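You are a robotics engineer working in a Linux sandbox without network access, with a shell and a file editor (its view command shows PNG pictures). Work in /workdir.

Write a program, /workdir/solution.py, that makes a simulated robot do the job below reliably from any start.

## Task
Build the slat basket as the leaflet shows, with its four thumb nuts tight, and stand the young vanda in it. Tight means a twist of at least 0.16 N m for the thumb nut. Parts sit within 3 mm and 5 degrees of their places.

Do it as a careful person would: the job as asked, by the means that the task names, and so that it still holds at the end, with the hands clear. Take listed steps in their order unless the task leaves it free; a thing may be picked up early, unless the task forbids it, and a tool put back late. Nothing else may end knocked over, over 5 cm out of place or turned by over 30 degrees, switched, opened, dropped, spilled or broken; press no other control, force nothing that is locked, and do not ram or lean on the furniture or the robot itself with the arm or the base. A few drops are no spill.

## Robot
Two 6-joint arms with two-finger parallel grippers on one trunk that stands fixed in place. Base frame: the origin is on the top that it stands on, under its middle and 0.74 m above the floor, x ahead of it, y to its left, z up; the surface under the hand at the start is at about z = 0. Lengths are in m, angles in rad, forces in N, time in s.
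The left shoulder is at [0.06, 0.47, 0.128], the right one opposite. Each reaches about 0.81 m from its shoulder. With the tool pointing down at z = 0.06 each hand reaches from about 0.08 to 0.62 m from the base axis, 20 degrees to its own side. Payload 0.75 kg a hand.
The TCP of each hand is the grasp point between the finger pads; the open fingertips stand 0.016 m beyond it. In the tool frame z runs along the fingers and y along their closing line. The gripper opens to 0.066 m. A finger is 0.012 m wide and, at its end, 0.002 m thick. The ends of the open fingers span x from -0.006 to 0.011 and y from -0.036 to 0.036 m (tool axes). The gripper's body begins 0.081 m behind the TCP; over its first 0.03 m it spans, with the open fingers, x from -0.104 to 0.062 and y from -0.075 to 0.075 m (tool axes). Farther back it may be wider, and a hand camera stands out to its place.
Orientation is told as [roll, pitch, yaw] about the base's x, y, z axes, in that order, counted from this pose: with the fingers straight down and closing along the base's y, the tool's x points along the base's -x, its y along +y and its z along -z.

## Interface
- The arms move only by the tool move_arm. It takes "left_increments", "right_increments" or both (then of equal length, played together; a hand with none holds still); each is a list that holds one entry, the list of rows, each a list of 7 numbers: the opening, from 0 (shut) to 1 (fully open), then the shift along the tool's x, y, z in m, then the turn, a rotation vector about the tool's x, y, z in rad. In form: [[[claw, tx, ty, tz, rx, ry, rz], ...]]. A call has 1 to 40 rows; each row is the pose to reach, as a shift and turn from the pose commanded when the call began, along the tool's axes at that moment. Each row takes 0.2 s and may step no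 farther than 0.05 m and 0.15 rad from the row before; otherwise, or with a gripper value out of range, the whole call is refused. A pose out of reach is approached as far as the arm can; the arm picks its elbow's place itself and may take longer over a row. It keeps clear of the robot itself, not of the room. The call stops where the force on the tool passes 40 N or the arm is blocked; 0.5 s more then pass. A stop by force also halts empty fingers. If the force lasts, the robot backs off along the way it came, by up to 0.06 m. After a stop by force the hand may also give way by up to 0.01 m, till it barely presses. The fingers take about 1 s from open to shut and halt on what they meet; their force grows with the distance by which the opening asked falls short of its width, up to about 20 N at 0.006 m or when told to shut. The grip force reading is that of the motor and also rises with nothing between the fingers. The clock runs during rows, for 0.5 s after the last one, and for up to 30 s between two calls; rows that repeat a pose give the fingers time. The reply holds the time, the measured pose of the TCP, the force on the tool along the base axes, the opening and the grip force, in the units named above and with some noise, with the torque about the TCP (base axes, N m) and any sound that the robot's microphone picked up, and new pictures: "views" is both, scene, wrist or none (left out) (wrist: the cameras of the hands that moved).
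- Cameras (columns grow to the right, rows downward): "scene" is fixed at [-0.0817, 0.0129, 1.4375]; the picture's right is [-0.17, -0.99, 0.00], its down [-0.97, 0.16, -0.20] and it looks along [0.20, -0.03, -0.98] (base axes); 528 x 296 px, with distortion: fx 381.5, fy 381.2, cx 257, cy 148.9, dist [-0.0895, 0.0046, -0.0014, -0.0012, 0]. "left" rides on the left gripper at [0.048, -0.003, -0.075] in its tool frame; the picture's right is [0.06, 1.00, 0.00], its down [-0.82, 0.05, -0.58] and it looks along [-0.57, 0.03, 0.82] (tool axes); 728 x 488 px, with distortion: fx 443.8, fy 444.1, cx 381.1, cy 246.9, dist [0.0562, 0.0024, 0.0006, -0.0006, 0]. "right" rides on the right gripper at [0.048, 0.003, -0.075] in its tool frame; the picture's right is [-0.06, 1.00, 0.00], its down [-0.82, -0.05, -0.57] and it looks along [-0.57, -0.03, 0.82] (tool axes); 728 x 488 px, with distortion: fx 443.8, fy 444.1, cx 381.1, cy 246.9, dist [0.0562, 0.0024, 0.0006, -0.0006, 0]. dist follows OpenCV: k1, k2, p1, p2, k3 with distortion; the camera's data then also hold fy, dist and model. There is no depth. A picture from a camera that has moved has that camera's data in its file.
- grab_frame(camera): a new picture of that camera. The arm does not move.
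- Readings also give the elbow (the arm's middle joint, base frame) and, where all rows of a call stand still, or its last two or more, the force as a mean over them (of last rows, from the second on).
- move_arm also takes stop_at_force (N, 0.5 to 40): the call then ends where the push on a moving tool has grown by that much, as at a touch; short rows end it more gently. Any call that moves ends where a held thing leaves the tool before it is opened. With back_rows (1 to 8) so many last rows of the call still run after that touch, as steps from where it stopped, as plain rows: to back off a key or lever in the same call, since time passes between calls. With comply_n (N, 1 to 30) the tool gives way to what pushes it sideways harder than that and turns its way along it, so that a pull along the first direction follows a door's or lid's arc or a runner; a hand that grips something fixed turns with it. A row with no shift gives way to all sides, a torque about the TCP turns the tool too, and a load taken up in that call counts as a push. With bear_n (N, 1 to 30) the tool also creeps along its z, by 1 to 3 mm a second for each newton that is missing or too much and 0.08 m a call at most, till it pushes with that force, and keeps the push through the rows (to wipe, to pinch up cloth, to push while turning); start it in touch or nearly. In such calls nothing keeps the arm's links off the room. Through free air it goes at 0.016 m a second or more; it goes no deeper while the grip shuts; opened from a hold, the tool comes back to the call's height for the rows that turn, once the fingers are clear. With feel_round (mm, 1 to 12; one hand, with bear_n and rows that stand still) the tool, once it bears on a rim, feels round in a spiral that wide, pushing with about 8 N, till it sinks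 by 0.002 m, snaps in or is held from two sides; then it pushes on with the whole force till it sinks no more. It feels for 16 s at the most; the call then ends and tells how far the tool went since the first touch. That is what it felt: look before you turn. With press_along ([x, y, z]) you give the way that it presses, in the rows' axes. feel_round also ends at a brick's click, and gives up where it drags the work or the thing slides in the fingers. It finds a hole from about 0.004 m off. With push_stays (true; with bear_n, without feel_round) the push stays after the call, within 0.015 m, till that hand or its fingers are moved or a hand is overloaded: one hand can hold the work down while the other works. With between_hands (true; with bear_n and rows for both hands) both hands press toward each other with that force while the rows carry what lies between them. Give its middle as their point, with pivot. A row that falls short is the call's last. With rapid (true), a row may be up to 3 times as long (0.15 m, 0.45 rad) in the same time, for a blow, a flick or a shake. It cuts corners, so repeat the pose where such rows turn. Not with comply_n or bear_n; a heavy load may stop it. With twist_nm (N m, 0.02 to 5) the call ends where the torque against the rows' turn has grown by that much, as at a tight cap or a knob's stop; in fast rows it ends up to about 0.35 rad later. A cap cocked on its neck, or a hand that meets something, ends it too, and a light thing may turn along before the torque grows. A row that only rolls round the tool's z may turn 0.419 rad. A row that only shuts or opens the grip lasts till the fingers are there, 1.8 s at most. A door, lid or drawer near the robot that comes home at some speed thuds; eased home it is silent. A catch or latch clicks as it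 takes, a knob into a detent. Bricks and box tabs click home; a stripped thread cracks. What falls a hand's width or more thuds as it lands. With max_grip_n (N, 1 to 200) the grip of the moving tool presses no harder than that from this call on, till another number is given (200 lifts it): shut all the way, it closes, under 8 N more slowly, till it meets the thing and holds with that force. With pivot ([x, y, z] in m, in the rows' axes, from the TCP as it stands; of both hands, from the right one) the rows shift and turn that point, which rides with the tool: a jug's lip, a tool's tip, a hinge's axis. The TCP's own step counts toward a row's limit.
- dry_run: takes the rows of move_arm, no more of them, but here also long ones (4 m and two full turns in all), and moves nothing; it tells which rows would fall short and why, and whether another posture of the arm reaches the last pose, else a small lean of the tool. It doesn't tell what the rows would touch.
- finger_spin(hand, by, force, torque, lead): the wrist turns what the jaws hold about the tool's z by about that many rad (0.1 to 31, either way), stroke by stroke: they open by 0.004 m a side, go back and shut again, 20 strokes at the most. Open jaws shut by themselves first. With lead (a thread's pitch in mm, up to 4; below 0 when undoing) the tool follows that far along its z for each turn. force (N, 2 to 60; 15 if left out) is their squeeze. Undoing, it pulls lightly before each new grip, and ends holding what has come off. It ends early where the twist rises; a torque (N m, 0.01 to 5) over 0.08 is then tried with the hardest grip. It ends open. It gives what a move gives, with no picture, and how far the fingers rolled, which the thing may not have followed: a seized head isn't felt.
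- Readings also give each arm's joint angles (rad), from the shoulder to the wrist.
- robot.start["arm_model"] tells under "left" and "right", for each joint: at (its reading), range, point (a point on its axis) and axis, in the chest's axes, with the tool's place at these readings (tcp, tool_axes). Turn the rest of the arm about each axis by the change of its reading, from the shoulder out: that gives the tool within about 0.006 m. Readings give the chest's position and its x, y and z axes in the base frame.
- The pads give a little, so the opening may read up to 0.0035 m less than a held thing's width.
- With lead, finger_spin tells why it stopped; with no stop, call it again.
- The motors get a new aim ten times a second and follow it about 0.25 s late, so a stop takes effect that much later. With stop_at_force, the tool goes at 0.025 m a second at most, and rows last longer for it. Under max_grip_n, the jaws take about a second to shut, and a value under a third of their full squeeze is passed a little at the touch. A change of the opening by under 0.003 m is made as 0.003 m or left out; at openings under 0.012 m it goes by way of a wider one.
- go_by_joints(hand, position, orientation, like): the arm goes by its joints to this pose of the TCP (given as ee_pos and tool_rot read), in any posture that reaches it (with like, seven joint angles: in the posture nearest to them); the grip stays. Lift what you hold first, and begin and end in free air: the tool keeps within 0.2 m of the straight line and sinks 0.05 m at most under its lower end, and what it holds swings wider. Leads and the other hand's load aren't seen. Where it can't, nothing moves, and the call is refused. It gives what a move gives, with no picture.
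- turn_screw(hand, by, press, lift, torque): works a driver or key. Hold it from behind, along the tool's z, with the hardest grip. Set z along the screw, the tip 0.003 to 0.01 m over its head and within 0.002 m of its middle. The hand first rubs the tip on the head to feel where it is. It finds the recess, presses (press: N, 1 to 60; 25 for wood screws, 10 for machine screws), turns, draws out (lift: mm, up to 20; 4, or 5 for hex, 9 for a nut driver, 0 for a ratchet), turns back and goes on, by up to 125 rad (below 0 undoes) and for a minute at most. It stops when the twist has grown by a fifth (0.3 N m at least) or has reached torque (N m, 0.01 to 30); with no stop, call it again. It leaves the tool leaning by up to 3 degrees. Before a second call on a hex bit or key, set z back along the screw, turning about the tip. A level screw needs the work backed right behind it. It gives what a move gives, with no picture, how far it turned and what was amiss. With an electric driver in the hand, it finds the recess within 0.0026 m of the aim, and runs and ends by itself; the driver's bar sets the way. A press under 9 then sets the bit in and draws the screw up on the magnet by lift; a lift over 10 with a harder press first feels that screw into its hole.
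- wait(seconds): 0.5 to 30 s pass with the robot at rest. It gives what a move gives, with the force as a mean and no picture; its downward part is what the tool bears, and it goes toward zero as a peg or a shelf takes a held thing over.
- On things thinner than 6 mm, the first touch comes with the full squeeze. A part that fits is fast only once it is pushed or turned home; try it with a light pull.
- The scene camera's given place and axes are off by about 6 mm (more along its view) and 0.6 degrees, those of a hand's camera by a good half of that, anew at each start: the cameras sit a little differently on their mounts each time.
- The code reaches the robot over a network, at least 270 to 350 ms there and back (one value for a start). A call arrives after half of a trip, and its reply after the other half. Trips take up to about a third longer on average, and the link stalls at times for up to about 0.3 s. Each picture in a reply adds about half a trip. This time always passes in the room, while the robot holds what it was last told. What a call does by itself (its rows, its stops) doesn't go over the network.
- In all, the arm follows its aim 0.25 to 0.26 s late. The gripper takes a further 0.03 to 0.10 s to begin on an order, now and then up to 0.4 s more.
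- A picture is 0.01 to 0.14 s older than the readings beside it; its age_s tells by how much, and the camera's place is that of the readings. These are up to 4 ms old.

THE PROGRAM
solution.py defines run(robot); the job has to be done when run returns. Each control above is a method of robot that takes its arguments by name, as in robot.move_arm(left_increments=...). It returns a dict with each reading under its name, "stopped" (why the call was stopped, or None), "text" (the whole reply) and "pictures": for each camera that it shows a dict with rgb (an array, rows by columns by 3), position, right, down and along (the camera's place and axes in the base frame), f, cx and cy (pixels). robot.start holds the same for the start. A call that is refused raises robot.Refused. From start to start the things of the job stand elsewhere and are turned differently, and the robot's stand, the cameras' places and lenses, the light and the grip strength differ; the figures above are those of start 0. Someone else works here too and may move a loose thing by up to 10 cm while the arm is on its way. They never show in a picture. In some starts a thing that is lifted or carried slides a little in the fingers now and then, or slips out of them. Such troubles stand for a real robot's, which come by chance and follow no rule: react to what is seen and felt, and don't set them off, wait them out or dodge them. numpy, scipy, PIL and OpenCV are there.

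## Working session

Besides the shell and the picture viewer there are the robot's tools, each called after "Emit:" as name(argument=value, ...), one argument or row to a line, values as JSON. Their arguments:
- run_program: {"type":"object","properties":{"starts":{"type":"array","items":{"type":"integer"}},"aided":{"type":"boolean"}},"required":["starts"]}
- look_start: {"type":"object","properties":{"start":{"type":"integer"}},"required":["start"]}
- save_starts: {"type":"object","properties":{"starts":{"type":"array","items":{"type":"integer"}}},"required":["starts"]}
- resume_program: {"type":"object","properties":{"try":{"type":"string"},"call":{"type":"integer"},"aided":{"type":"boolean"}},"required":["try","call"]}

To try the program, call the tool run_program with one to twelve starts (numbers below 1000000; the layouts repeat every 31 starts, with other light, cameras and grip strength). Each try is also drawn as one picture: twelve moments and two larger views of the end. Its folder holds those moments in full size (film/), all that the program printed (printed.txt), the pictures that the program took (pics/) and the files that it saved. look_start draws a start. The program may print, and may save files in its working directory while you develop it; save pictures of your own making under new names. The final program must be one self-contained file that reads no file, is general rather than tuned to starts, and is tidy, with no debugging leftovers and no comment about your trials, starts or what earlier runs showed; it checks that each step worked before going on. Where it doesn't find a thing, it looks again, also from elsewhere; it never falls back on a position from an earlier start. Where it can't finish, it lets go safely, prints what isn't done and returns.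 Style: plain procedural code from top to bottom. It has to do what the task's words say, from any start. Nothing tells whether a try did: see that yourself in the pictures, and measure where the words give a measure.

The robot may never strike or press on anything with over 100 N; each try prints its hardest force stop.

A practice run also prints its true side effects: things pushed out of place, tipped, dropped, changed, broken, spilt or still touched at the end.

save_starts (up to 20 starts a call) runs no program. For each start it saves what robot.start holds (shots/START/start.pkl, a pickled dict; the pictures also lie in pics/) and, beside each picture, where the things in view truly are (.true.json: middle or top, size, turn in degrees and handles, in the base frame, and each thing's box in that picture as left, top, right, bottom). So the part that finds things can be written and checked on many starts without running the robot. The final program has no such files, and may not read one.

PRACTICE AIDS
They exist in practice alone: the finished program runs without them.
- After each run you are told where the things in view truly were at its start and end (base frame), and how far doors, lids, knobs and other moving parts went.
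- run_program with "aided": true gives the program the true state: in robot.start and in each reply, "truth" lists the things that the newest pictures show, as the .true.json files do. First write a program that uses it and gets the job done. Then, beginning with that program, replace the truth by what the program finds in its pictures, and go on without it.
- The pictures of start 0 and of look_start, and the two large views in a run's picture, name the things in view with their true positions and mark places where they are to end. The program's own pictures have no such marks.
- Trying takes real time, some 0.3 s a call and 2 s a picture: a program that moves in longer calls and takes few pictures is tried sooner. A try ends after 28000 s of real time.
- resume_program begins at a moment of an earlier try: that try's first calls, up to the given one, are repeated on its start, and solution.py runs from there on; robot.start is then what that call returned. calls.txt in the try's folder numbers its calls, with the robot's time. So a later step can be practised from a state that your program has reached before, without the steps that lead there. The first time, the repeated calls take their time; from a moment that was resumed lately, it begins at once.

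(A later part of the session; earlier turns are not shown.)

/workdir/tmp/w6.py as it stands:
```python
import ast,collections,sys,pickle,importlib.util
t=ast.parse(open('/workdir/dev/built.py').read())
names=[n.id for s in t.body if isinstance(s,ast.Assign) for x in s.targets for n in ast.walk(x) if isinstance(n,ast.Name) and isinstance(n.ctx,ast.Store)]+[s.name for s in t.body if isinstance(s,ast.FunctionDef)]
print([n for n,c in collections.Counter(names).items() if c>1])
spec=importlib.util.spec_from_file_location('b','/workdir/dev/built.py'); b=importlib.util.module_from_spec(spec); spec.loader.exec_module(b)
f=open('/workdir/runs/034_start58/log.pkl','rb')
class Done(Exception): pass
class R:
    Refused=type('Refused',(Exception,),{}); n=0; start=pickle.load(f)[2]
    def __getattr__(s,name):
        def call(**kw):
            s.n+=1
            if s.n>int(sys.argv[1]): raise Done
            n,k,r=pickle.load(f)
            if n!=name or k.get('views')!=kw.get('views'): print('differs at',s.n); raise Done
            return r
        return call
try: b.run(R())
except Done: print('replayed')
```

View /workdir/tmp/a.png

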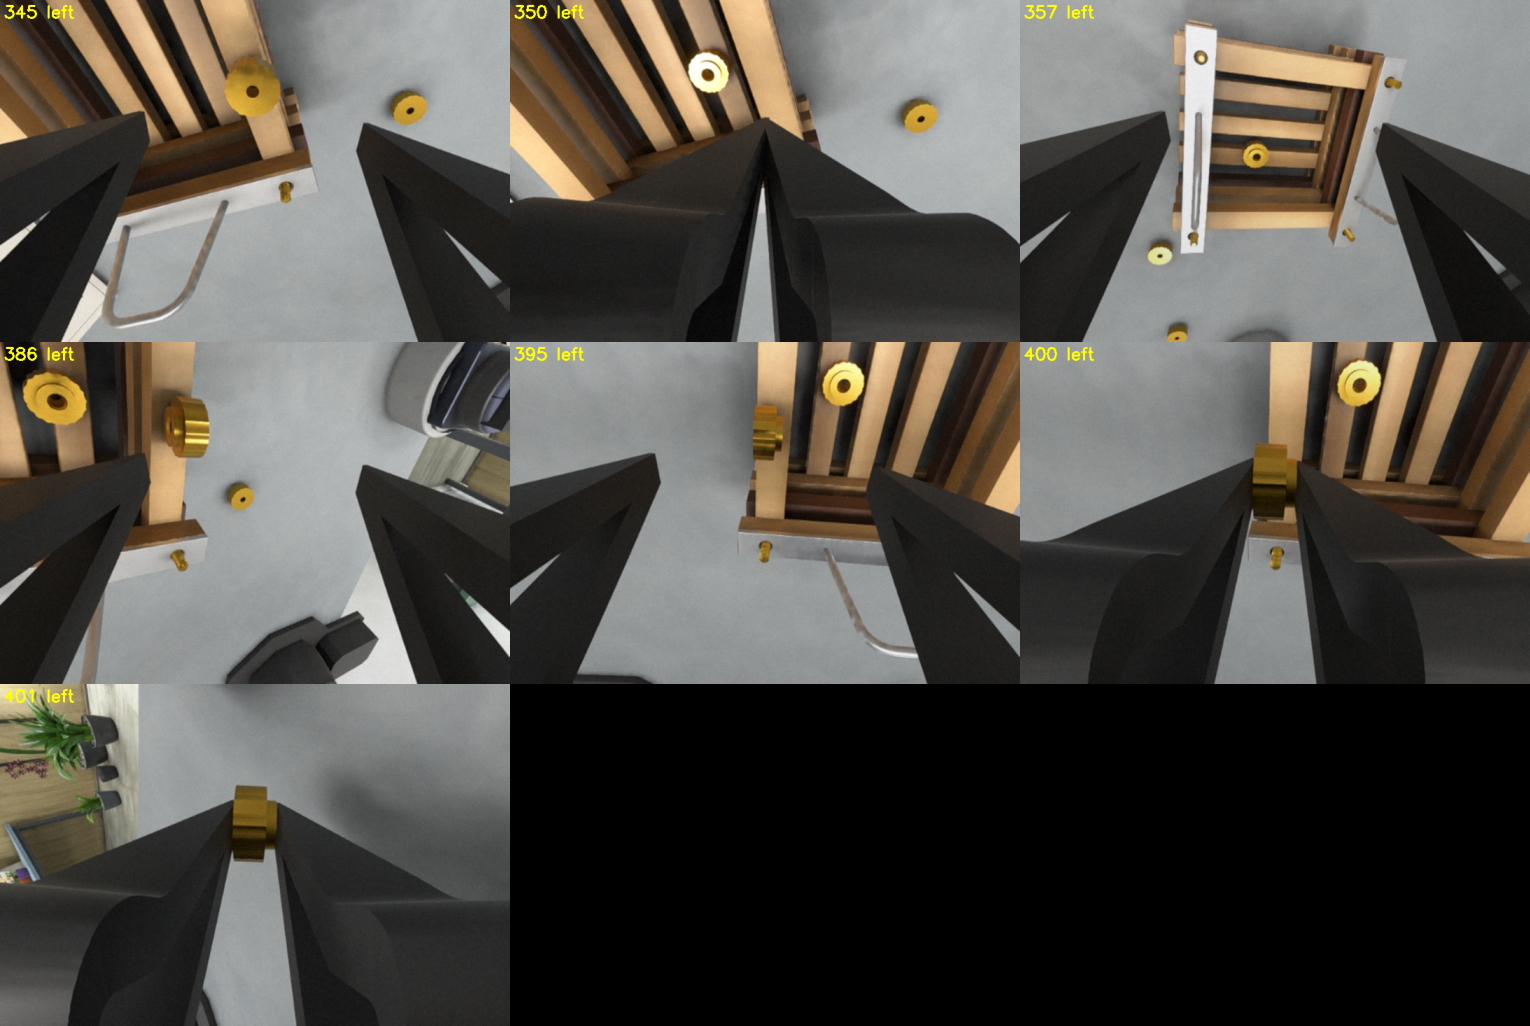

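```bash
cd /workdir; cat dev/head.txt; python3 dev/build.py | grep -v "unused local"; python3 -m pyflakes dev/built.py 2>&1 | head; time python3 tmp/w6.py 300; diff tmp/built_036.py dev/built.py | grep "^>" | cut -c3-
```

```text
"""Builds the slat basket and stands the vanda in it.

The hand cameras find the base and the loose parts by fitting their edges, and the same fits gauge the arms. Each slat and strap is
threaded onto the rods under the camera, each thumb nut is turned tight while the other hand holds the basket, and the vanda is set in
the middle. Every step is checked in a new picture; a part that has been moved or has slipped is looked for and taken up again.
Lengths are in m and angles in rad; poses are 4 x 4 matrices in the robot's base frame unless said otherwise.
"""
unused globals ['layer_seats', 'rod_shape']
twice []
2441 lines
python3.13: No module named pyflakes
[]
differs at 284
replayed
LEAVES = np.array([[78, 7, 139, 108, 149], [-70, -10, 147, 115, 156], [62, -4, 154, 122, 159], [-54, 0, 163, 128, 168],
                   [45, 5, 168, 135, 170], [-36, -1, 181, 142, 180], [27, 3, 187, 148, 184], [-19, 1, 196, 152, 189]]) / 1000
STEM, STEM_WIDTH = np.linspace([0, 0, .06], [0, 0, .11], 20), .0135
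def tint_of(job, view, tint):
    """From -1 to 1, how far each pixel has the leaves' green or the nuts' brass."""
    if tint == 'green':
        amount = (green - np.maximum(red, blue)) / (green + .06) / .08 - 1.5
    else:
        amount = (green - blue) / (np.abs(red - blue) + .06) / .04 - 13.3
    return cv2.GaussianBlur(np.clip(amount, -1, 1).astype(np.float32), (0, 0), 2.8)
def tint_votes(job, views, points, tint='green'):
    """For each point, how far the pictures have that tint there, summed over those that show it."""
        if tint not in vars(view):
            vars(view)[tint] = tint_of(job, view, tint)
        votes += sample(vars(view)[tint], pixels) * (in_sight(view, pixels) & (seen[..., 2] > .05))
    whole = tint_votes(job, views, carry(poses, VANDA)).mean(1)
    votes = tint_votes(job, views, carry(poses, np.linspace([0, 0, .03], [0, 0, .17], 29)))
    """Shifts the vanda till its stem is midway between the stem's two edges in the slanting pictures that show both;
    also tells whether those fix its place in every direction."""
    ways, misses, offsets = [[.1, 0], [0, .1]], [0., 0.], np.arange(-64, 65) * .00025
    axis, wide = carry(T, STEM - [0, 0, .007]), round(STEM_WIDTH / .00025)
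        sight = axis[10] - camera_of(job, view)[:3, 3]
        aside = np.cross(T[:3, 2], sight)
        reddening = np.gradient(sample(view.lab, pixels)[..., 1], axis=1) * in_sight(view, pixels)
        pairs = np.tanh(np.maximum(np.minimum(-reddening[:, :-wide], reddening[:, wide:]), 0) / 1.5).mean(0)
        if pairs.max() > .3 and norm(aside) > .35 * norm(sight):
            misses.append(offsets[np.argmax(pairs)] + STEM_WIDTH / 2)
    move, _, _, strengths = np.linalg.lstsq(np.array(ways), np.array(misses), rcond=None)
    return shift(*move) @ T, strengths.min() > .55
    low, yaws = tint_votes(job, views, np.dstack([x, y, .02 + 0 * x])), np.radians(np.arange(0, 360, 4))
    stem = np.mean([tint_votes(job, views, np.dstack([x, y, z + 0 * x])) for z in np.linspace(.062, .13, 6)], 0)
NUT_BALL = .006 * np.vstack([np.eye(3), -np.eye(3)])
def new_stray(job, views, T, kind):
    """Whether a part fitted at T is not known yet and, if it is a nut, shows as brass in any of the pictures."""
    known = any(thing.kind == kind and norm((pose_of(job, thing) - T)[:3, 3]) < .012 for thing in job.things)
    ball = carry(T, NUT_BALL + [0, 0, NUT_DISC])
    return not known and (kind != 'nut' or any(tint_votes(job, [view], ball, 'brass').mean() > 0 for view in views))


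    found = [(support, T) for support, T in found if new_stray(job, views, T, kind)]
def fit_nut(job, views, start):
    """How far the pictures agree on a nut posed about like start, and the pose that fits them best."""
    fits = [(view, fit_stray(job, view, 'nut', [start], body_spread(.002, .002, .002, .12, .12, .01), 5)) for view in views]
    fits = [(fit.support, camera_of(job, view) @ fit.T) for view, fit in fits if fit]
    fits = [(max(support - (norm((T - start) @ [0, 0, NUT_DISC, 1]) / .012) ** 2, 0), T) for support, T in fits]
    return sum(support for support, _ in fits), max(fits, key=lambda item: item[0], default=(0, start))[1]


def hide_nuts(job, view):
    """Masks the nuts that are known, on the rods or on the table."""
    poses = [pose_of(job, job.base) @ seat for kind, seat in job.placed if kind == 'nut']
    rays = pixel_rays(view, np.dstack(np.indices(view.masked.shape)[::-1]))
    for T in poses + [pose_of(job, thing) for thing in job.things if thing.kind == 'nut']:
        middle = (inverse(camera_of(job, view)) @ T @ [0, 0, NUT_DISC, 1])[:3]
        view.masked = view.masked | (norm(np.cross(rays, middle)) < .0135 * norm(rays))


def find_high_nut(job, views):
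    """The pose of a loose nut that these pictures show on top of the basket; None if they show none."""
    for view in views:
        hide_nuts(job, view)
    postures = np.vstack([turn(1, [0, np.pi]), turn(2, np.arange(8) * np.pi / 4) @ turn(1, np.pi / 2)]) @ shift(z=-NUT_DISC)
    spots, found = carry(pose_of(job, job.base), np.mgrid[-.078:.079:.003, -.072:.073:.003, .089:.12:.003].reshape(3, -1).T), []
    votes = tint_votes(job, views, spots[:, None] + NUT_BALL, 'brass').mean(1)
    for _ in range(3):
        spot = spots[np.argmax(votes)]
        found += [fit_nut(job, views, shift(*spot) @ posture) for posture in postures if votes.max() > .5]
        votes[norm(spots - spot) < .02] = 0
    support, T = max(found, key=lambda item: item[0], default=(0, None))
    return T if support > 1.1 else None


def vanda_look(job, arm, T, bearing, floor, poses, views):
    """Adds a close picture of the vanda at T; with a bearing, one that slants under its leaves."""
    leans, points = (-.4, .3) if bearing is None else (.25, .6), carry(T, BALLS['vanda'][:, :3])
    if look_at(job, arm, points, .28, leans=leans, unlike=poses, least=.6, floor=floor, haste=.02, bearing=bearing) is not None:
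        poses.append(tool_pose(job, arm))
        views.append(arm.view)
        if inside_basket(job, T):
            locate_basket(job, arm.view, [(VANDA_BOXES, inverse(camera_of(job, arm.view)) @ T)], .001)


    """The vanda's pose from close pictures round T, None if it isn't there; in the basket, more are taken till they fix its stem."""
        if len(views) < 3:
            vanda_look(job, arm, T, bearing, floor, poses, views)
    if len(views) < 2 or green <= .5 * len(views):
        return None
    T, sure = centre_stem(job, views, T)
    for side in (1.1, -1.1, .7, -.7, np.pi / 2):
        if not sure and inside_basket(job, T):
            vanda_look(job, arm, T, yaw_of(T) + side, floor, poses, views)
            T, sure = centre_stem(job, views, T)
    return T
        green = tint_votes(job, [view], carry(pose_of(job, thing), VANDA))
def empty_hands(job):
    return all([put_aside(job, arm) for arm in job.arms.values()])
def clear_basket(job, seat):
    """Looks for a nut that has fallen on the basket, and lays it on the table."""
    arm, poses, views = nearest_arm(job, pose_of(job, job.base)[:3, 3]), [], []
    while len(views) < 5 and check_basket(job, arm, np.c_[np.repeat(CORNERS, 8, 0), np.full(32, ROD_TOP)], poses):
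        poses, views = poses + [tool_pose(job, arm)], views + [arm.view]
    T, later = find_high_nut(job, views), Record(**{**vars(job), 'things': list(job.things)})
    if T is not None:
        move_part(job, [add_thing(job, 'nut', T, stray=True)], seat, later)


def search(job, kind, seat):
    """Looks for a missing part round its last place, and all over the table once no other of its kind is left."""
    views = look_round(job, job.last_place[kind]) if kind in job.last_place else []
    if kind == 'vanda':
        meet_vanda(job, views)
    elif kind in missing(job) and views:
        meet_stray(job, views, kind)
    if kind == 'nut' and kind in missing(job) and kind in job.last_place:
        clear_basket(job, seat)
    if empty_hands(job) and not any(thing.kind == kind for thing in job.things):
        survey(job)


            search(job, kind, seat)
            if things:
                survey(job)
real	0m23.696s
user	0m24.539s
sys	0m0.276s
```

```bash
cd /workdir; cp dev/built.py solution.py; cp dev/built.py tmp/built_039.py; rm -rf tmp/dev_039; cp -r dev tmp/dev_039; python3 -c "import ast;ast.parse(open('solution.py').read())"
```

```text
(no output)
```

Emit:
run_program(
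  starts=[169,170,171,172,173,174,175,177,179,180,188,190],
)

```text
start 169: the program ran to its end; ended at 1525 s after 539 calls; force stops 0; side effects: none; picture: runs/039_start169/film.png
truly, at the start (base frame, m): dark slat middle [0.433, -0.208, 0.007], turned 6.0 degrees; dark slat middle [0.395, -0.161, 0.007], turned 1.0 degrees; pale slat middle [0.446, 0.205, 0.007], turned -17.0 degrees; pale slat middle [0.34, 0.419, 0.007], turned -179.0 degrees; pale slat middle [0.43, -0.378, 0.007], turned 31.0 degrees; pale slat middle [0.104, -0.142, 0.007], turned -79.0 degrees; dark slat middle [0.546, 0.326, 0.007], turned -14.0 degrees; dark slat middle [0.5, 0.061, 0.007], turned 99.0 degrees; pale slat middle [0.151, 0.142, 0.007], turned 100.0 degrees; pale slat middle [0.183, -0.322, 0.007], turned 154.0 degrees; pale slat middle [0.388, -0.107, 0.007], turned -176.0 degrees; pale slat middle [0.263, 0.253, 0.007], turned 6.0 degrees; hanger strap middle [0.341, 0.324, 0.03], turned -22.0 degrees; hanger strap middle [0.21, -0.244, 0.03], turned -2.0 degrees; young vanda middle [0.529, -0.273, 0.1], turned 0.0 degrees; thumb nut middle [0.318, 0.201, 0.006], turned -17.0 degrees
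truly, at the end (base frame, m): dark slat middle [0.344, -0.046, 0.063], turned -5.0 degrees; dark slat middle [0.29, 0.019, 0.021], turned 85.0 degrees; pale slat middle [0.408, 0.008, 0.049], turned -95.0 degrees; pale slat middle [0.355, 0.074, 0.091], turned 175.0 degrees; pale slat middle [0.29, 0.019, 0.049], turned 85.0 degrees; pale slat middle [0.344, -0.046, 0.035], turned 175.0 degrees; dark slat middle [0.409, 0.009, 0.021], turned -95.0 degrees; dark slat middle [0.354, 0.073, 0.063], turned -5.0 degrees; pale slat middle [0.354, 0.073, 0.035], turned 175.0 degrees; pale slat middle [0.343, -0.047, 0.091], turned -5.0 degrees; pale slat middle [0.289, 0.019, 0.077], turned -95.0 degrees; pale slat middle [0.409, 0.008, 0.077], turned -95.0 degrees; hanger strap middle [0.355, 0.072, 0.127], turned 175.0 degrees; hanger strap middle [0.344, -0.046, 0.128], turned 175.0 degrees; young vanda middle [0.354, 0.014, 0.127], turned -6.0 degrees; thumb nut middle [0.414, 0.068, 0.106], turned 142.0 degrees
The basket is built, its nuts are tight and the vanda stands in it.

start 170: the program ran to its end; ended at 1846 s after 677 calls; force stops 0; side effects: none; picture: runs/039_start170/film.png
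truly, at the start (base frame, m): dark slat middle [0.605, -0.36, 0.007], turned 43.0 degrees; dark slat middle [0.452, -0.273, 0.007], turned -5.0 degrees; pale slat middle [0.446, 0.3, 0.007], turned -10.0 degrees; pale slat middle [0.154, -0.133, 0.007], turned -95.0 degrees; pale slat middle [0.463, -0.389, 0.007], turned -96.0 degrees; pale slat middle [0.281, -0.258, 0.007], turned 0.0 degrees; dark slat middle [0.477, -0.148, 0.007], turned 105.0 degrees; dark slat middle [0.443, 0.144, 0.007], turned 0.0 degrees; pale slat middle [0.246, 0.255, 0.007], turned 171.0 degrees; pale slat middle [0.232, -0.304, 0.007], turned 179.0 degrees; pale slat middle [0.304, -0.193, 0.007], turned -5.0 degrees; pale slat middle [0.127, 0.141, 0.007], turned -99.0 degrees; hanger strap middle [0.213, 0.312, 0.03], turned -10.0 degrees; hanger strap middle [0.334, -0.367, 0.03], turned 2.0 degrees; young vanda middle [0.333, -0.469, 0.1], turned -38.0 degrees; thumb nut middle [0.418, 0.08, 0.006], turned 115.0 degrees
truly, at the end (base frame, m): dark slat middle [0.329, -0.159, 0.063], turned -3.0 degrees; dark slat middle [0.392, -0.103, 0.021], turned 87.0 degrees; pale slat middle [0.273, -0.095, 0.077], turned -93.0 degrees; pale slat middle [0.392, -0.102, 0.049], turned -93.0 degrees; pale slat middle [0.336, -0.04, 0.035], turned 177.0 degrees; pale slat middle [0.329, -0.158, 0.091], turned 177.0 degrees; dark slat middle [0.273, -0.095, 0.021], turned 87.0 degrees; dark slat middle [0.335, -0.039, 0.063], turned -3.0 degrees; pale slat middle [0.335, -0.04, 0.091], turned -3.0 degrees; pale slat middle [0.273, -0.095, 0.049], turned 87.0 degrees; pale slat middle [0.329, -0.159, 0.035], turned -3.0 degrees; pale slat middle [0.392, -0.102, 0.077], turned -93.0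 degrees; hanger strap middle [0.335, -0.039, 0.128], turned 177.0 degrees; hanger strap middle [0.328, -0.16, 0.127], turned -3.0 degrees; young vanda middle [0.328, -0.098, 0.127], turned 176.0 degrees; thumb nut middle [0.389, -0.162, 0.106], turned -90.0 degrees
The basket is built, its nuts are tight and the vanda stands in it.

start 171: the program ran to its end; ended at 1720 s after 607 calls; force stops 0; side effects: none; picture: runs/039_start171/film.png
truly, at the start (base frame, m): dark slat middle [0.448, -0.306, 0.007], turned -8.0 degrees; dark slat middle [0.403, -0.252, 0.007], turned -7.0 degrees; pale slat middle [0.434, 0.181, 0.007], turned 6.0 degrees; pale slat middle [0.157, 0.086, 0.007], turned -30.0 degrees; pale slat middle [0.443, -0.206, 0.007], turned -1.0 degrees; pale slat middle [0.116, -0.211, 0.007], turned -179.0 degrees; dark slat middle [0.442, 0.302, 0.007], turned -15.0 degrees; dark slat middle [0.45, 0.071, 0.007], turned 5.0 degrees; pale slat middle [0.401, -0.174, 0.007], turned 1.0 degrees; pale slat middle [0.272, -0.485, 0.007], turned -168.0 degrees; pale slat middle [0.224, -0.295, 0.007], turned -20.0 degrees; pale slat middle [0.247, 0.163, 0.007], turned 0.0 degrees; hanger strap middle [0.173, 0.296, 0.03], turned 145.0 degrees; hanger strap middle [0.196, -0.37, 0.03], turned 8.0 degrees; young vanda middle [0.447, -0.445, 0.1], turned 45.0 degrees; thumb nut middle [0.211, 0.009, 0.006], turned 157.0 degrees
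truly, at the end (base frame, m): dark slat middle [0.264, -0.089, 0.021], turned 89.0 degrees; dark slat middle [0.384, -0.092, 0.021], turned 89.0 degrees; pale slat middle [0.264, -0.089, 0.077], turned -91.0 degrees; pale slat middle [0.325, -0.031, 0.035], turned 179.0 degrees; pale slat middle [0.383, -0.092, 0.049], turned -91.0 degrees; pale slat middle [0.322, -0.15, 0.091], turned 179.0 degrees; dark slat middle [0.325, -0.03, 0.063], turned -1.0 degrees; dark slat middle [0.323, -0.151, 0.063], turned -1.0 degrees; pale slat middle [0.325, -0.032, 0.091], turned -1.0 degrees; pale slat middle [0.384, -0.091, 0.077], turned -91.0 degrees; pale slat middle [0.323, -0.151, 0.035], turned 179.0 degrees; pale slat middle [0.265, -0.09, 0.049], turned 89.0 degrees; hanger strap middle [0.326, -0.03, 0.127], turned -1.0 degrees; hanger strap middle [0.322, -0.152, 0.127], turned 179.0 degrees; young vanda middle [0.32, -0.091, 0.127], turned 179.0 degrees; thumb nut middle [0.263, -0.15, 0.106], turned 119.0 degrees
The basket is built, its nuts are tight and the vanda stands in it.

start 172: the program ran to its end; ended at 1684 s after 622 calls; force stops 0; side effects: none; picture: runs/039_start172/film.png
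truly, at the start (base frame, m): dark slat middle [0.117, -0.296, 0.007], turned 54.0 degrees; dark slat middle [0.514, -0.241, 0.007], turned 171.0 degrees; pale slat middle [0.41, 0.233, 0.007], turned 99.0 degrees; pale slat middle [0.162, 0.154, 0.007], turned 73.0 degrees; pale slat middle [0.427, -0.092, 0.007], turned -11.0 degrees; pale slat middle [0.23, -0.159, 0.007], turned 3.0 degrees; dark slat middle [0.495, 0.103, 0.007], turned -90.0 degrees; dark slat middle [0.604, 0.293, 0.007], turned 163.0 degrees; pale slat middle [0.289, 0.153, 0.007], turned -17.0 degrees; pale slat middle [0.442, -0.152, 0.007], turned 175.0 degrees; pale slat middle [0.259, -0.121, 0.007], turned -177.0 degrees; pale slat middle [0.262, 0.346, 0.007], turned 44.0 degrees; hanger strap middle [0.115, 0.332, 0.03], turned -117.0 degrees; hanger strap middle [0.283, -0.208, 0.03], turned -8.0 degrees; young vanda middle [0.55, -0.37, 0.1], turned -52.0 degrees; thumb nut middle [0.375, -0.332, 0.006], turned 7.0 degrees
truly, at the end (base frame, m): dark slat middle [0.277, 0.014, 0.021], turned -93.0 degrees; dark slat middle [0.334, -0.048, 0.063], turned 178.0 degrees; pale slat middle [0.396, 0.009, 0.077], turned 88.0 degrees; pale slat middle [0.339, 0.072, 0.091], turned 178.0 degrees; pale slat middle [0.333, -0.05, 0.091], turned 178.0 degrees; pale slat middle [0.277, 0.014, 0.049], turned 87.0 degrees; dark slat middle [0.396, 0.009, 0.021], turned -92.0 degrees; dark slat middle [0.339, 0.071, 0.063], turned 177.0 degrees; pale slat middle [0.339, 0.071, 0.035], turned 178.0 degrees; pale slat middle [0.276, 0.014, 0.077], turned 88.0 degrees; pale slat middle [0.333, -0.048, 0.035], turned 178.0 degrees; pale slat middle [0.396, 0.009, 0.049], turned -92.0 degrees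; hanger strap middle [0.339, 0.07, 0.128], turned -2.0 degrees; hanger strap middle [0.333, -0.048, 0.128], turned 177.0 degrees; young vanda middle [0.341, 0.01, 0.127], turned -3.0 degrees; thumb nut middle [0.399, 0.068, 0.106], turned 99.0 degrees
The basket is built, its nuts are tight and the vanda stands in it.

start 173: the program ran to its end; ended at 1057 s after 379 calls; force stops 0; side effects: none; picture: runs/039_start173/film.png
truly, at the start (base frame, m): dark slat middle [0.445, -0.186, 0.007], turned -25.0 degrees; dark slat middle [0.149, -0.246, 0.007], turned -31.0 degrees; pale slat middle [0.587, 0.347, 0.007], turned 171.0 degrees; pale slat middle [0.222, 0.297, 0.007], turned -171.0 degrees; pale slat middle [0.439, -0.115, 0.007], turned 2.0 degrees; pale slat middle [0.258, -0.09, 0.007], turned -1.0 degrees; dark slat middle [0.43, 0.278, 0.007], turned -11.0 degrees; dark slat middle [0.432, 0.211, 0.007], turned 4.0 degrees; pale slat middle [0.24, 0.194, 0.007], turned 4.0 degrees; pale slat middle [0.228, -0.15, 0.007], turned 5.0 degrees; pale slat middle [0.325, -0.049, 0.007], turned -2.0 degrees; pale slat middle [0.294, 0.449, 0.007], turned -159.0 degrees; hanger strap middle [0.229, 0.359, 0.03], turned -6.0 degrees; hanger strap middle [0.338, -0.306, 0.03], turned 89.0 degrees; young vanda middle [0.473, -0.287, 0.1], turned 2.0 degrees; thumb nut middle [0.232, 0.139, 0.006], turned 46.0 degrees
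truly, at the end (base frame, m): dark slat middle [0.337, 0.162, 0.063], turned 179.0 degrees; dark slat middle [0.334, 0.042, 0.063], turned 179.0 degrees; pale slat middle [0.276, 0.104, 0.049], turned 89.0 degrees; pale slat middle [0.338, 0.162, 0.035], turned 179.0 degrees; pale slat middle [0.337, 0.162, 0.09], turned 179.0 degrees; pale slat middle [0.395, 0.101, 0.077], turned -91.0 degrees; dark slat middle [0.276, 0.103, 0.021], turned -91.0 degrees; dark slat middle [0.396, 0.101, 0.021], turned 88.0 degrees; pale slat middle [0.395, 0.101, 0.049], turned 89.0 degrees; pale slat middle [0.277, 0.104, 0.077], turned -91.0 degrees; pale slat middle [0.334, 0.043, 0.09], turned 179.0 degrees; pale slat middle [0.334, 0.043, 0.035], turned 179.0 degrees; hanger strap middle [0.349, 0.205, 0.005], turned -14.0 degrees; hanger strap middle [0.334, 0.042, 0.127], turned -1.0 degrees; young vanda middle [0.473, -0.287, 0.1], turned 2.0 degrees; thumb nut middle [0.232, 0.139, 0.006], turned 46.0 degrees
Not done: 1 of 2 straps to thread on.
Not done: 4 of 4 thumb nuts to screw tight.
Not done: 1 of 1 vanda to stand in the basket.

start 174: the program ran to its end; ended at 1666 s after 577 calls; force stops 0; side effects: none; picture: runs/039_start174/film.png
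truly, at the start (base frame, m): dark slat middle [0.493, -0.263, 0.007], turned 92.0 degrees; dark slat middle [0.438, -0.16, 0.007], turned 3.0 degrees; pale slat middle [0.306, 0.403, 0.007], turned 8.0 degrees; pale slat middle [0.42, 0.392, 0.007], turned -101.0 degrees; pale slat middle [0.449, -0.099, 0.007], turned -11.0 degrees; pale slat middle [0.218, -0.129, 0.007], turned -6.0 degrees; dark slat middle [0.408, 0.214, 0.007], turned -12.0 degrees; dark slat middle [0.412, 0.165, 0.007], turned -2.0 degrees; pale slat middle [0.483, 0.029, 0.007], turned -110.0 degrees; pale slat middle [0.292, -0.229, 0.007], turned -16.0 degrees; pale slat middle [0.107, -0.008, 0.007], turned -70.0 degrees; pale slat middle [0.186, 0.151, 0.007], turned -19.0 degrees; hanger strap middle [0.288, 0.24, 0.03], turned -89.0 degrees; hanger strap middle [0.068, -0.194, 0.03], turned -20.0 degrees; young vanda middle [0.346, -0.396, 0.1], turned 151.0 degrees; thumb nut middle [0.093, 0.228, 0.006], turned 3.0 degrees
truly, at the end (base frame, m): dark slat middle [0.285, 0.026, 0.021], turned -92.0 degrees; dark slat middle [0.342, -0.037, 0.063], turned 177.0 degrees; pale slat middle [0.404, 0.021, 0.049], turned -92.0 degrees; pale slat middle [0.404, 0.021, 0.077], turned -92.0 degrees; pale slat middle [0.285, 0.026, 0.077], turned -92.0 degrees; pale slat middle [0.285, 0.025, 0.049], turned -92.0 degrees; dark slat middle [0.347, 0.083, 0.063], turned -2.0 degrees; dark slat middle [0.405, 0.021, 0.021], turned -92.0 degrees; pale slat middle [0.348, 0.084, 0.091], turned 178.0 degrees; pale slat middle [0.343, -0.036, 0.035], turned 178.0 degrees; pale slat middle [0.343, -0.037, 0.091], turned 178.0 degrees; pale slat middle [0.347, 0.083, 0.035], turned -2.0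 degrees; hanger strap middle [0.347, 0.083, 0.128], turned -2.0 degrees; hanger strap middle [0.343, -0.036, 0.127], turned 178.0 degrees; young vanda middle [0.34, 0.026, 0.127], turned 178.0 degrees; thumb nut middle [0.287, 0.085, 0.106], turned 166.0 degrees
The basket is built, its nuts are tight and the vanda stands in it.

start 175: the program ran to its end; ended at 2157 s after 801 calls; force stops 0; side effects: none; picture: runs/039_start175/film.png
truly, at the start (base frame, m): dark slat middle [0.547, -0.228, 0.007], turned 178.0 degrees; dark slat middle [0.431, -0.17, 0.007], turned 0.0 degrees; pale slat middle [0.467, 0.335, 0.007], turned 4.0 degrees; pale slat middle [0.329, 0.416, 0.007], turned -98.0 degrees; pale slat middle [0.429, -0.123, 0.007], turned -4.0 degrees; pale slat middle [0.214, -0.169, 0.007], turned -11.0 degrees; dark slat middle [0.437, 0.227, 0.007], turned 19.0 degrees; dark slat middle [0.329, 0.156, 0.007], turned 4.0 degrees; pale slat middle [0.456, 0.063, 0.007], turned 89.0 degrees; pale slat middle [0.494, -0.365, 0.007], turned 43.0 degrees; pale slat middle [0.236, -0.108, 0.007], turned -1.0 degrees; pale slat middle [0.27, 0.262, 0.007], turned 1.0 degrees; hanger strap middle [0.194, 0.207, 0.03], turned 171.0 degrees; hanger strap middle [0.31, -0.246, 0.03], turned 10.0 degrees; young vanda middle [0.324, -0.366, 0.1], turned -147.0 degrees; thumb nut middle [0.262, 0.35, 0.006], turned 18.0 degrees
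truly, at the end (base frame, m): dark slat middle [0.286, 0.016, 0.021], turned -91.0 degrees; dark slat middle [0.345, -0.045, 0.063], turned 179.0 degrees; pale slat middle [0.405, 0.014, 0.077], turned -91.0 degrees; pale slat middle [0.347, 0.075, 0.035], turned 179.0 degrees; pale slat middle [0.286, 0.017, 0.077], turned -91.0 degrees; pale slat middle [0.345, -0.045, 0.035], turned 179.0 degrees; dark slat middle [0.407, 0.015, 0.021], turned -91.0 degrees; dark slat middle [0.347, 0.075, 0.063], turned 179.0 degrees; pale slat middle [0.345, -0.046, 0.091], turned 179.0 degrees; pale slat middle [0.346, 0.074, 0.091], turned 179.0 degrees; pale slat middle [0.286, 0.016, 0.049], turned 89.0 degrees; pale slat middle [0.405, 0.014, 0.049], turned -91.0 degrees; hanger strap middle [0.347, 0.076, 0.127], turned -1.0 degrees; hanger strap middle [0.345, -0.044, 0.127], turned 179.0 degrees; young vanda middle [0.342, 0.016, 0.127], turned 178.0 degrees; thumb nut middle [0.287, 0.076, 0.106], turned -170.0 degrees
The basket is built, its nuts are tight and the vanda stands in it.

start 177: the program ran to its end; ended at 1760 s after 652 calls; force stops 0; side effects: none; picture: runs/039_start177/film.png
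truly, at the start (base frame, m): dark slat middle [0.445, -0.145, 0.007], turned 4.0 degrees; dark slat middle [0.441, -0.393, 0.007], turned -151.0 degrees; pale slat middle [0.393, 0.268, 0.007], turned -180.0 degrees; pale slat middle [0.234, 0.223, 0.007], turned -2.0 degrees; pale slat middle [0.436, -0.078, 0.007], turned 10.0 degrees; pale slat middle [0.277, -0.157, 0.007], turned 7.0 degrees; dark slat middle [0.441, 0.209, 0.007], turned 10.0 degrees; dark slat middle [0.374, 0.162, 0.007], turned -1.0 degrees; pale slat middle [0.16, 0.057, 0.007], turned -93.0 degrees; pale slat middle [0.304, -0.264, 0.007], turned -36.0 degrees; pale slat middle [0.191, -0.095, 0.007], turned -9.0 degrees; pale slat middle [0.216, 0.356, 0.007], turned -49.0 degrees; hanger strap middle [0.422, 0.341, 0.03], turned 14.0 degrees; hanger strap middle [0.178, -0.35, 0.03], turned -178.0 degrees; young vanda middle [0.469, -0.279, 0.1], turned 175.0 degrees; thumb nut middle [0.493, 0.11, 0.006], turned 9.0 degrees
truly, at the end (base frame, m): dark slat middle [0.35, -0.048, 0.063], turned -179.0 degrees; dark slat middle [0.289, 0.01, 0.021], turned -89.0 degrees; pale slat middle [0.409, 0.014, 0.049], turned 91.0 degrees; pale slat middle [0.348, 0.072, 0.035], turned -178.0 degrees; pale slat middle [0.35, -0.047, 0.091], turned -178.0 degrees; pale slat middle [0.29, 0.011, 0.049], turned 91.0 degrees; dark slat middle [0.347, 0.072, 0.063], turned 1.0 degrees; dark slat middle [0.41, 0.014, 0.021], turned -88.0 degrees; pale slat middle [0.289, 0.011, 0.077], turned -89.0 degrees; pale slat middle [0.35, -0.048, 0.035], turned 1.0 degrees; pale slat middle [0.409, 0.014, 0.077], turned 92.0 degrees; pale slat middle [0.347, 0.072, 0.091], turned 2.0 degrees; hanger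 strap middle [0.348, 0.071, 0.128], turned 2.0 degrees; hanger strap middle [0.35, -0.049, 0.128], turned -179.0 degrees; young vanda middle [0.345, 0.009, 0.127], turned -180.0 degrees; thumb nut middle [0.288, 0.07, 0.106], turned 131.0 degrees
The basket is built, its nuts are tight and the vanda stands in it.

start 179: the program ran to its end; ended at 1654 s after 593 calls; force stops 0; side effects: none; picture: runs/039_start179/film.png
truly, at the start (base frame, m): dark slat middle [0.556, -0.312, 0.007], turned 2.0 degrees; dark slat middle [0.334, -0.465, 0.007], turned -30.0 degrees; pale slat middle [0.424, 0.157, 0.007], turned -33.0 degrees; pale slat middle [0.35, 0.29, 0.007], turned -119.0 degrees; pale slat middle [0.415, -0.213, 0.007], turned 8.0 degrees; pale slat middle [0.233, -0.32, 0.007], turned 179.0 degrees; dark slat middle [0.492, 0.291, 0.007], turned 151.0 degrees; dark slat middle [0.132, 0.227, 0.007], turned 106.0 degrees; pale slat middle [0.175, 0.006, 0.007], turned 168.0 degrees; pale slat middle [0.204, -0.285, 0.007], turned 179.0 degrees; pale slat middle [0.153, -0.085, 0.007], turned -148.0 degrees; pale slat middle [0.255, 0.135, 0.007], turned -10.0 degrees; hanger strap middle [0.273, 0.263, 0.03], turned 86.0 degrees; hanger strap middle [0.275, -0.362, 0.03], turned -4.0 degrees; young vanda middle [0.555, -0.411, 0.1], turned -9.0 degrees; thumb nut middle [0.244, 0.07, 0.006], turned 111.0 degrees
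truly, at the end (base frame, m): dark slat middle [0.336, -0.035, 0.063], turned -3.0 degrees; dark slat middle [0.392, -0.098, 0.021], turned 87.0 degrees; pale slat middle [0.335, -0.036, 0.035], turned -3.0 degrees; pale slat middle [0.336, -0.035, 0.091], turned -3.0 degrees; pale slat middle [0.392, -0.098, 0.049], turned 87.0 degrees; pale slat middle [0.272, -0.091, 0.077], turned -93.0 degrees; dark slat middle [0.272, -0.091, 0.021], turned 86.0 degrees; dark slat middle [0.329, -0.155, 0.063], turned -3.0 degrees; pale slat middle [0.328, -0.156, 0.091], turned -3.0 degrees; pale slat middle [0.392, -0.098, 0.077], turned 87.0 degrees; pale slat middle [0.329, -0.155, 0.035], turned 177.0 degrees; pale slat middle [0.273, -0.092, 0.049], turned 87.0 degrees; hanger strap middle [0.335, -0.036, 0.128], turned -3.0 degrees; hanger strap middle [0.329, -0.155, 0.128], turned -3.0 degrees; young vanda middle [0.337, -0.095, 0.127], turned -2.0 degrees; thumb nut middle [0.275, -0.032, 0.106], turned -83.0 degrees
The basket is built, its nuts are tight and the vanda stands in it.

start 180: the program ran to its end; ended at 1589 s after 581 calls; force stops 0; side effects: none; picture: runs/039_start180/film.png
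truly, at the start (base frame, m): dark slat middle [0.447, -0.217, 0.007], turned -5.0 degrees; dark slat middle [0.492, 0.008, 0.007], turned -79.0 degrees; pale slat middle [0.442, 0.262, 0.007], turned 0.0 degrees; pale slat middle [0.274, 0.416, 0.007], turned 168.0 degrees; pale slat middle [0.433, -0.095, 0.007], turned -3.0 degrees; pale slat middle [0.1, -0.096, 0.007], turned 62.0 degrees; dark slat middle [0.429, 0.22, 0.007], turned 5.0 degrees; dark slat middle [0.434, 0.137, 0.007], turned -1.0 degrees; pale slat middle [0.443, 0.376, 0.007], turned -146.0 degrees; pale slat middle [0.314, -0.336, 0.007], turned 106.0 degrees; pale slat middle [0.446, -0.142, 0.007], turned 176.0 degrees; pale slat middle [0.283, 0.256, 0.007], turned -66.0 degrees; hanger strap middle [0.074, 0.171, 0.03], turned 16.0 degrees; hanger strap middle [0.196, -0.326, 0.03], turned 20.0 degrees; young vanda middle [0.485, -0.351, 0.1], turned -137.0 degrees; basket floor middle [0.353, 0.029, 0.055], turned -90.0 degrees
truly, at the end (base frame, m): dark slat middle [0.347, 0.073, 0.063], turned -179.0 degrees; dark slat middle [0.347, -0.047, 0.063], turned 1.0 degrees; pale slat middle [0.406, 0.013, 0.077], turned -90.0 degrees; pale slat middle [0.406, 0.014, 0.049], turned 90.0 degrees; pale slat middle [0.287, 0.012, 0.077], turned -90.0 degrees; pale slat middle [0.287, 0.013, 0.049], turned 90.0 degrees; dark slat middle [0.287, 0.013, 0.021], turned -90.0 degrees; dark slat middle [0.407, 0.013, 0.021], turned 91.0 degrees; pale slat middle [0.346, 0.073, 0.035], turned -180.0 degrees; pale slat middle [0.348, -0.047, 0.035], turned -180.0 degrees; pale slat middle [0.347, -0.048, 0.091], turned -180.0 degrees; pale slat middle [0.347, 0.072, 0.091], turned 0.0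 degrees; hanger strap middle [0.346, 0.074, 0.128], turned -180.0 degrees; hanger strap middle [0.347, -0.046, 0.128], turned 0.0 degrees; young vanda middle [0.343, 0.014, 0.127], turned -180.0 degrees; thumb nut middle [0.286, 0.073, 0.106], turned -50.0 degrees
The basket is built, its nuts are tight and the vanda stands in it.

start 188: the program ran to its end; ended at 1877 s after 693 calls; force stops 0; side effects: none; picture: runs/039_start188/film.png
truly, at the start (base frame, m): dark slat middle [0.27, -0.413, 0.007], turned 31.0 degrees; dark slat middle [0.477, -0.018, 0.007], turned -89.0 degrees; pale slat middle [0.384, 0.281, 0.007], turned 86.0 degrees; pale slat middle [0.252, 0.066, 0.007], turned -88.0 degrees; pale slat middle [0.451, -0.338, 0.007], turned -76.0 degrees; pale slat middle [0.156, -0.08, 0.007], turned 4.0 degrees; dark slat middle [0.441, 0.16, 0.007], turned -12.0 degrees; dark slat middle [0.443, 0.088, 0.007], turned 2.0 degrees; pale slat middle [0.255, 0.359, 0.007], turned -156.0 degrees; pale slat middle [0.402, -0.207, 0.007], turned 178.0 degrees; pale slat middle [0.284, -0.148, 0.007], turned -12.0 degrees; pale slat middle [0.528, 0.324, 0.007], turned 2.0 degrees; hanger strap middle [0.278, 0.264, 0.03], turned 0.0 degrees; hanger strap middle [0.246, -0.264, 0.03], turned -3.0 degrees; young vanda middle [0.536, -0.375, 0.1], turned 96.0 degrees; thumb nut middle [0.484, 0.232, 0.006], turned 58.0 degrees
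truly, at the end (base frame, m): dark slat middle [0.41, -0.003, 0.021], turned 90.0 degrees; pale slat middle [0.291, -0.002, 0.049], turned 89.0 degrees; pale slat middle [0.351, 0.058, 0.035], turned 180.0 degrees; dark slat middle [0.291, -0.001, 0.021], turned -90.0 degrees; dark slat middle [0.35, 0.058, 0.063], turned 179.0 degrees; pale slat middle [0.41, -0.002, 0.049], turned 89.0 degrees; pale slat middle [0.41, -0.003, 0.077], turned 89.0 degrees; pale slat middle [0.29, -0.001, 0.077], turned -90.0 degrees; hanger strap middle [0.351, 0.057, 0.128], turned -1.0 degrees; hanger strap middle [0.35, -0.061, 0.128], turned -1.0 degrees; young vanda middle [0.357, -0.002, 0.127], turned 0.0 degrees; thumb nut middle [0.29, -0.062, 0.106], turned -130.0 degrees; thumb nut middle [0.411, 0.057, 0.106], turned -131.0 degrees; thumb nut middle [0.41, -0.063, 0.106], turned 2.0 degrees; thumb nut middle [0.291, 0.058, 0.106], turned 73.0 degrees
The basket is built, its nuts are tight and the vanda stands in it.

start 190: the program ran to its end; ended at 1707 s after 624 calls; force stops 0; side effects: none; picture: runs/039_start190/film.png
truly, at the start (base frame, m): dark slat middle [0.414, -0.163, 0.007], turned 1.0 degrees; dark slat middle [0.349, -0.096, 0.007], turned -2.0 degrees; pale slat middle [0.35, 0.291, 0.007], turned 77.0 degrees; pale slat middle [0.127, 0.245, 0.007], turned 6.0 degrees; pale slat middle [0.383, -0.049, 0.007], turned -4.0 degrees; pale slat middle [0.126, -0.085, 0.007], turned -172.0 degrees; dark slat middle [0.432, 0.389, 0.007], turned -102.0 degrees; dark slat middle [0.42, 0.058, 0.007], turned -101.0 degrees; pale slat middle [0.315, 0.488, 0.007], turned 11.0 degrees; pale slat middle [0.234, -0.143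, 0.007], turned -10.0 degrees; pale slat middle [0.167, -0.315, 0.007], turned -7.0 degrees; pale slat middle [0.198, 0.31, 0.007], turned 4.0 degrees; hanger strap middle [0.202, 0.358, 0.03], turned -5.0 degrees; hanger strap middle [0.194, -0.194, 0.03], turned 5.0 degrees; young vanda middle [0.514, -0.281, 0.1], turned -54.0 degrees; thumb nut middle [0.105, 0.177, 0.006], turned -55.0 degrees
truly, at the end (base frame, m): dark slat middle [0.31, 0.023, 0.063], turned -5.0 degrees; dark slat middle [0.32, 0.142, 0.063], turned -5.0 degrees; pale slat middle [0.32, 0.143, 0.035], turned -4.0 degrees; pale slat middle [0.374, 0.078, 0.049], turned -95.0 degrees; pale slat middle [0.254, 0.087, 0.077], turned -95.0 degrees; pale slat middle [0.31, 0.023, 0.035], turned -5.0 degrees; dark slat middle [0.255, 0.088, 0.021], turned 85.0 degrees; dark slat middle [0.375, 0.079, 0.021], turned 86.0 degrees; pale slat middle [0.32, 0.142, 0.091], turned -5.0 degrees; pale slat middle [0.255, 0.087, 0.049], turned -94.0 degrees; pale slat middle [0.31, 0.024, 0.091], turned 176.0 degrees; pale slat middle [0.374, 0.078, 0.077], turned -95.0 degrees; hanger strap middle [0.32, 0.143, 0.128], turned -5.0 degrees; hanger strap middle [0.309, 0.022, 0.128], turned -5.0 degrees; young vanda middle [0.319, 0.082, 0.127], turned -5.0 degrees; thumb nut middle [0.379, 0.138, 0.106], turned 98.0 degrees
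The basket is built, its nuts are tight and the vanda stands in it.
```

```bash
cd /workdir; for s in 174 177 188; do echo $s; ls runs/039_start$s/pics | grep png | tail -22 | tr '\n' ' '; echo; done; echo; ls runs/039_start173/pics | grep png | tail -75 | tr '\n' ' '; tail -110 runs/039_start173/calls.txt | awk '{printf "%s:%s ", $1,$2}'
```

```text
174
568_right.png 570_right.png 573_right.png 575_right.png 578_right.png 580_right.png 584_right.png 587_right.png 598_right.png 599_right.png 600_right.png 601_right.png 603_right.png 609_right.png 618_left.png 619_left.png 621_left.png 623_right.png 628_right.png 636_left.png 637_left.png 638_left.png 
177
643_right.png 645_right.png 648_right.png 651_right.png 653_right.png 655_right.png 659_right.png 663_right.png 676_right.png 677_right.png 678_right.png 680_right.png 681_right.png 686_right.png 695_left.png 696_left.png 697_left.png 699_right.png 704_right.png 713_left.png 714_left.png 715_left.png 
188
686_right.png 688_right.png 691_right.png 704_right.png 706_right.png 707_right.png 708_right.png 709_right.png 714_right.png 723_right.png 724_right.png 725_right.png 727_right.png 732_right.png 739_right.png 740_right.png 741_right.png 743_right.png 748_right.png 754_right.png 755_right.png 756_right.png 

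210_left.png 215_left.png 219_left.png 220_left.png 225_left.png 226_left.png 233_left.png 237_left.png 239_right.png 245_right.png 246_right.png 254_right.png 259_right.png 260_right.png 265_right.png 266_right.png 279_right.png 283_right.png 284_right.png 290_right.png 291_right.png 294_right.png 298_right.png 299_right.png 305_right.png 306_right.png 313_left.png 318_left.png 320_left.png 325_left.png 329_left.png 330_left.png 341_left.png 342_left.png 348_left.png 349_left.png 352_left.png 353_left.png 354_left.png 355_left.png 358_right.png 364_right.png 365_right.png 376_right.png 380_right.png 381_right.png 382_right.png 383_right.png 384_right.png 385_right.png 387_left.png 388_left.png 390_left.png 391_left.png 392_left.png 393_left.png 398_left.png 401_left.png 411_left.png 412_left.png 413_left.png 414_left.png 415_left.png 416_left.png 417_left.png 419_left.png 420_left.png 421_left.png 422_left.png 423_left.png 424_left.png 426_right.png 428_right.png 430_right.png 431_right.png 270:704.4 271:706.1 272:707.5 273:709.8 274:714.6 275:716.1 276:717.4 277:719.9 278:721.2 279:722.3 280:724.4 281:725.9 282:727.7 283:730.1 284:733.5 285:740.5 286:742.2 287:743.9 288:745.3 289:746.8 290:749.5 291:751.0 292:752.4 293:754.3 294:756.8 295:761.1 296:763.2 297:765.1 298:766.8 299:768.3 300:769.8 301:772.1 302:775.4 303:776.7 304:777.8 305:780.1 306:783.0 307:787.5 308:793.5 309:800.2 310:805.1 311:807.0 312:808.9 313:810.6 314:812.1 315:813.6 316:815.8 317:823.5 318:826.0 319:827.3 320:828.6 321:829.9 322:831.2 323:832.5 324:833.8 325:835.9 326:837.4 327:838.5 328:842.0 329:843.5 330:845.6 331:848.5 332:852.8 333:856.2 334:859.6 335:862.6 336:866.9 337:870.9 338:875.2 339:880.2 340:884.9 341:888.8 342:892.8 343:902.8 344:905.2 345:907.1 346:908.8 347:910.5 348:912.8 349:919.0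 350:924.9 351:931.2 352:933.1 353:935.1 354:936.8 355:938.3 356:940.2 357:941.6 358:943.5 359:948.2 360:953.2 361:956.2 362:960.8 363:964.7 364:976.4 365:980.0 366:986.5 367:990.4 368:998.0 369:1003.3 370:1009.3 371:1015.0 372:1021.2 373:1024.3 374:1028.8 375:1034.4 376:1040.1 377:1044.5 378:1048.5 379:1056.5 
```

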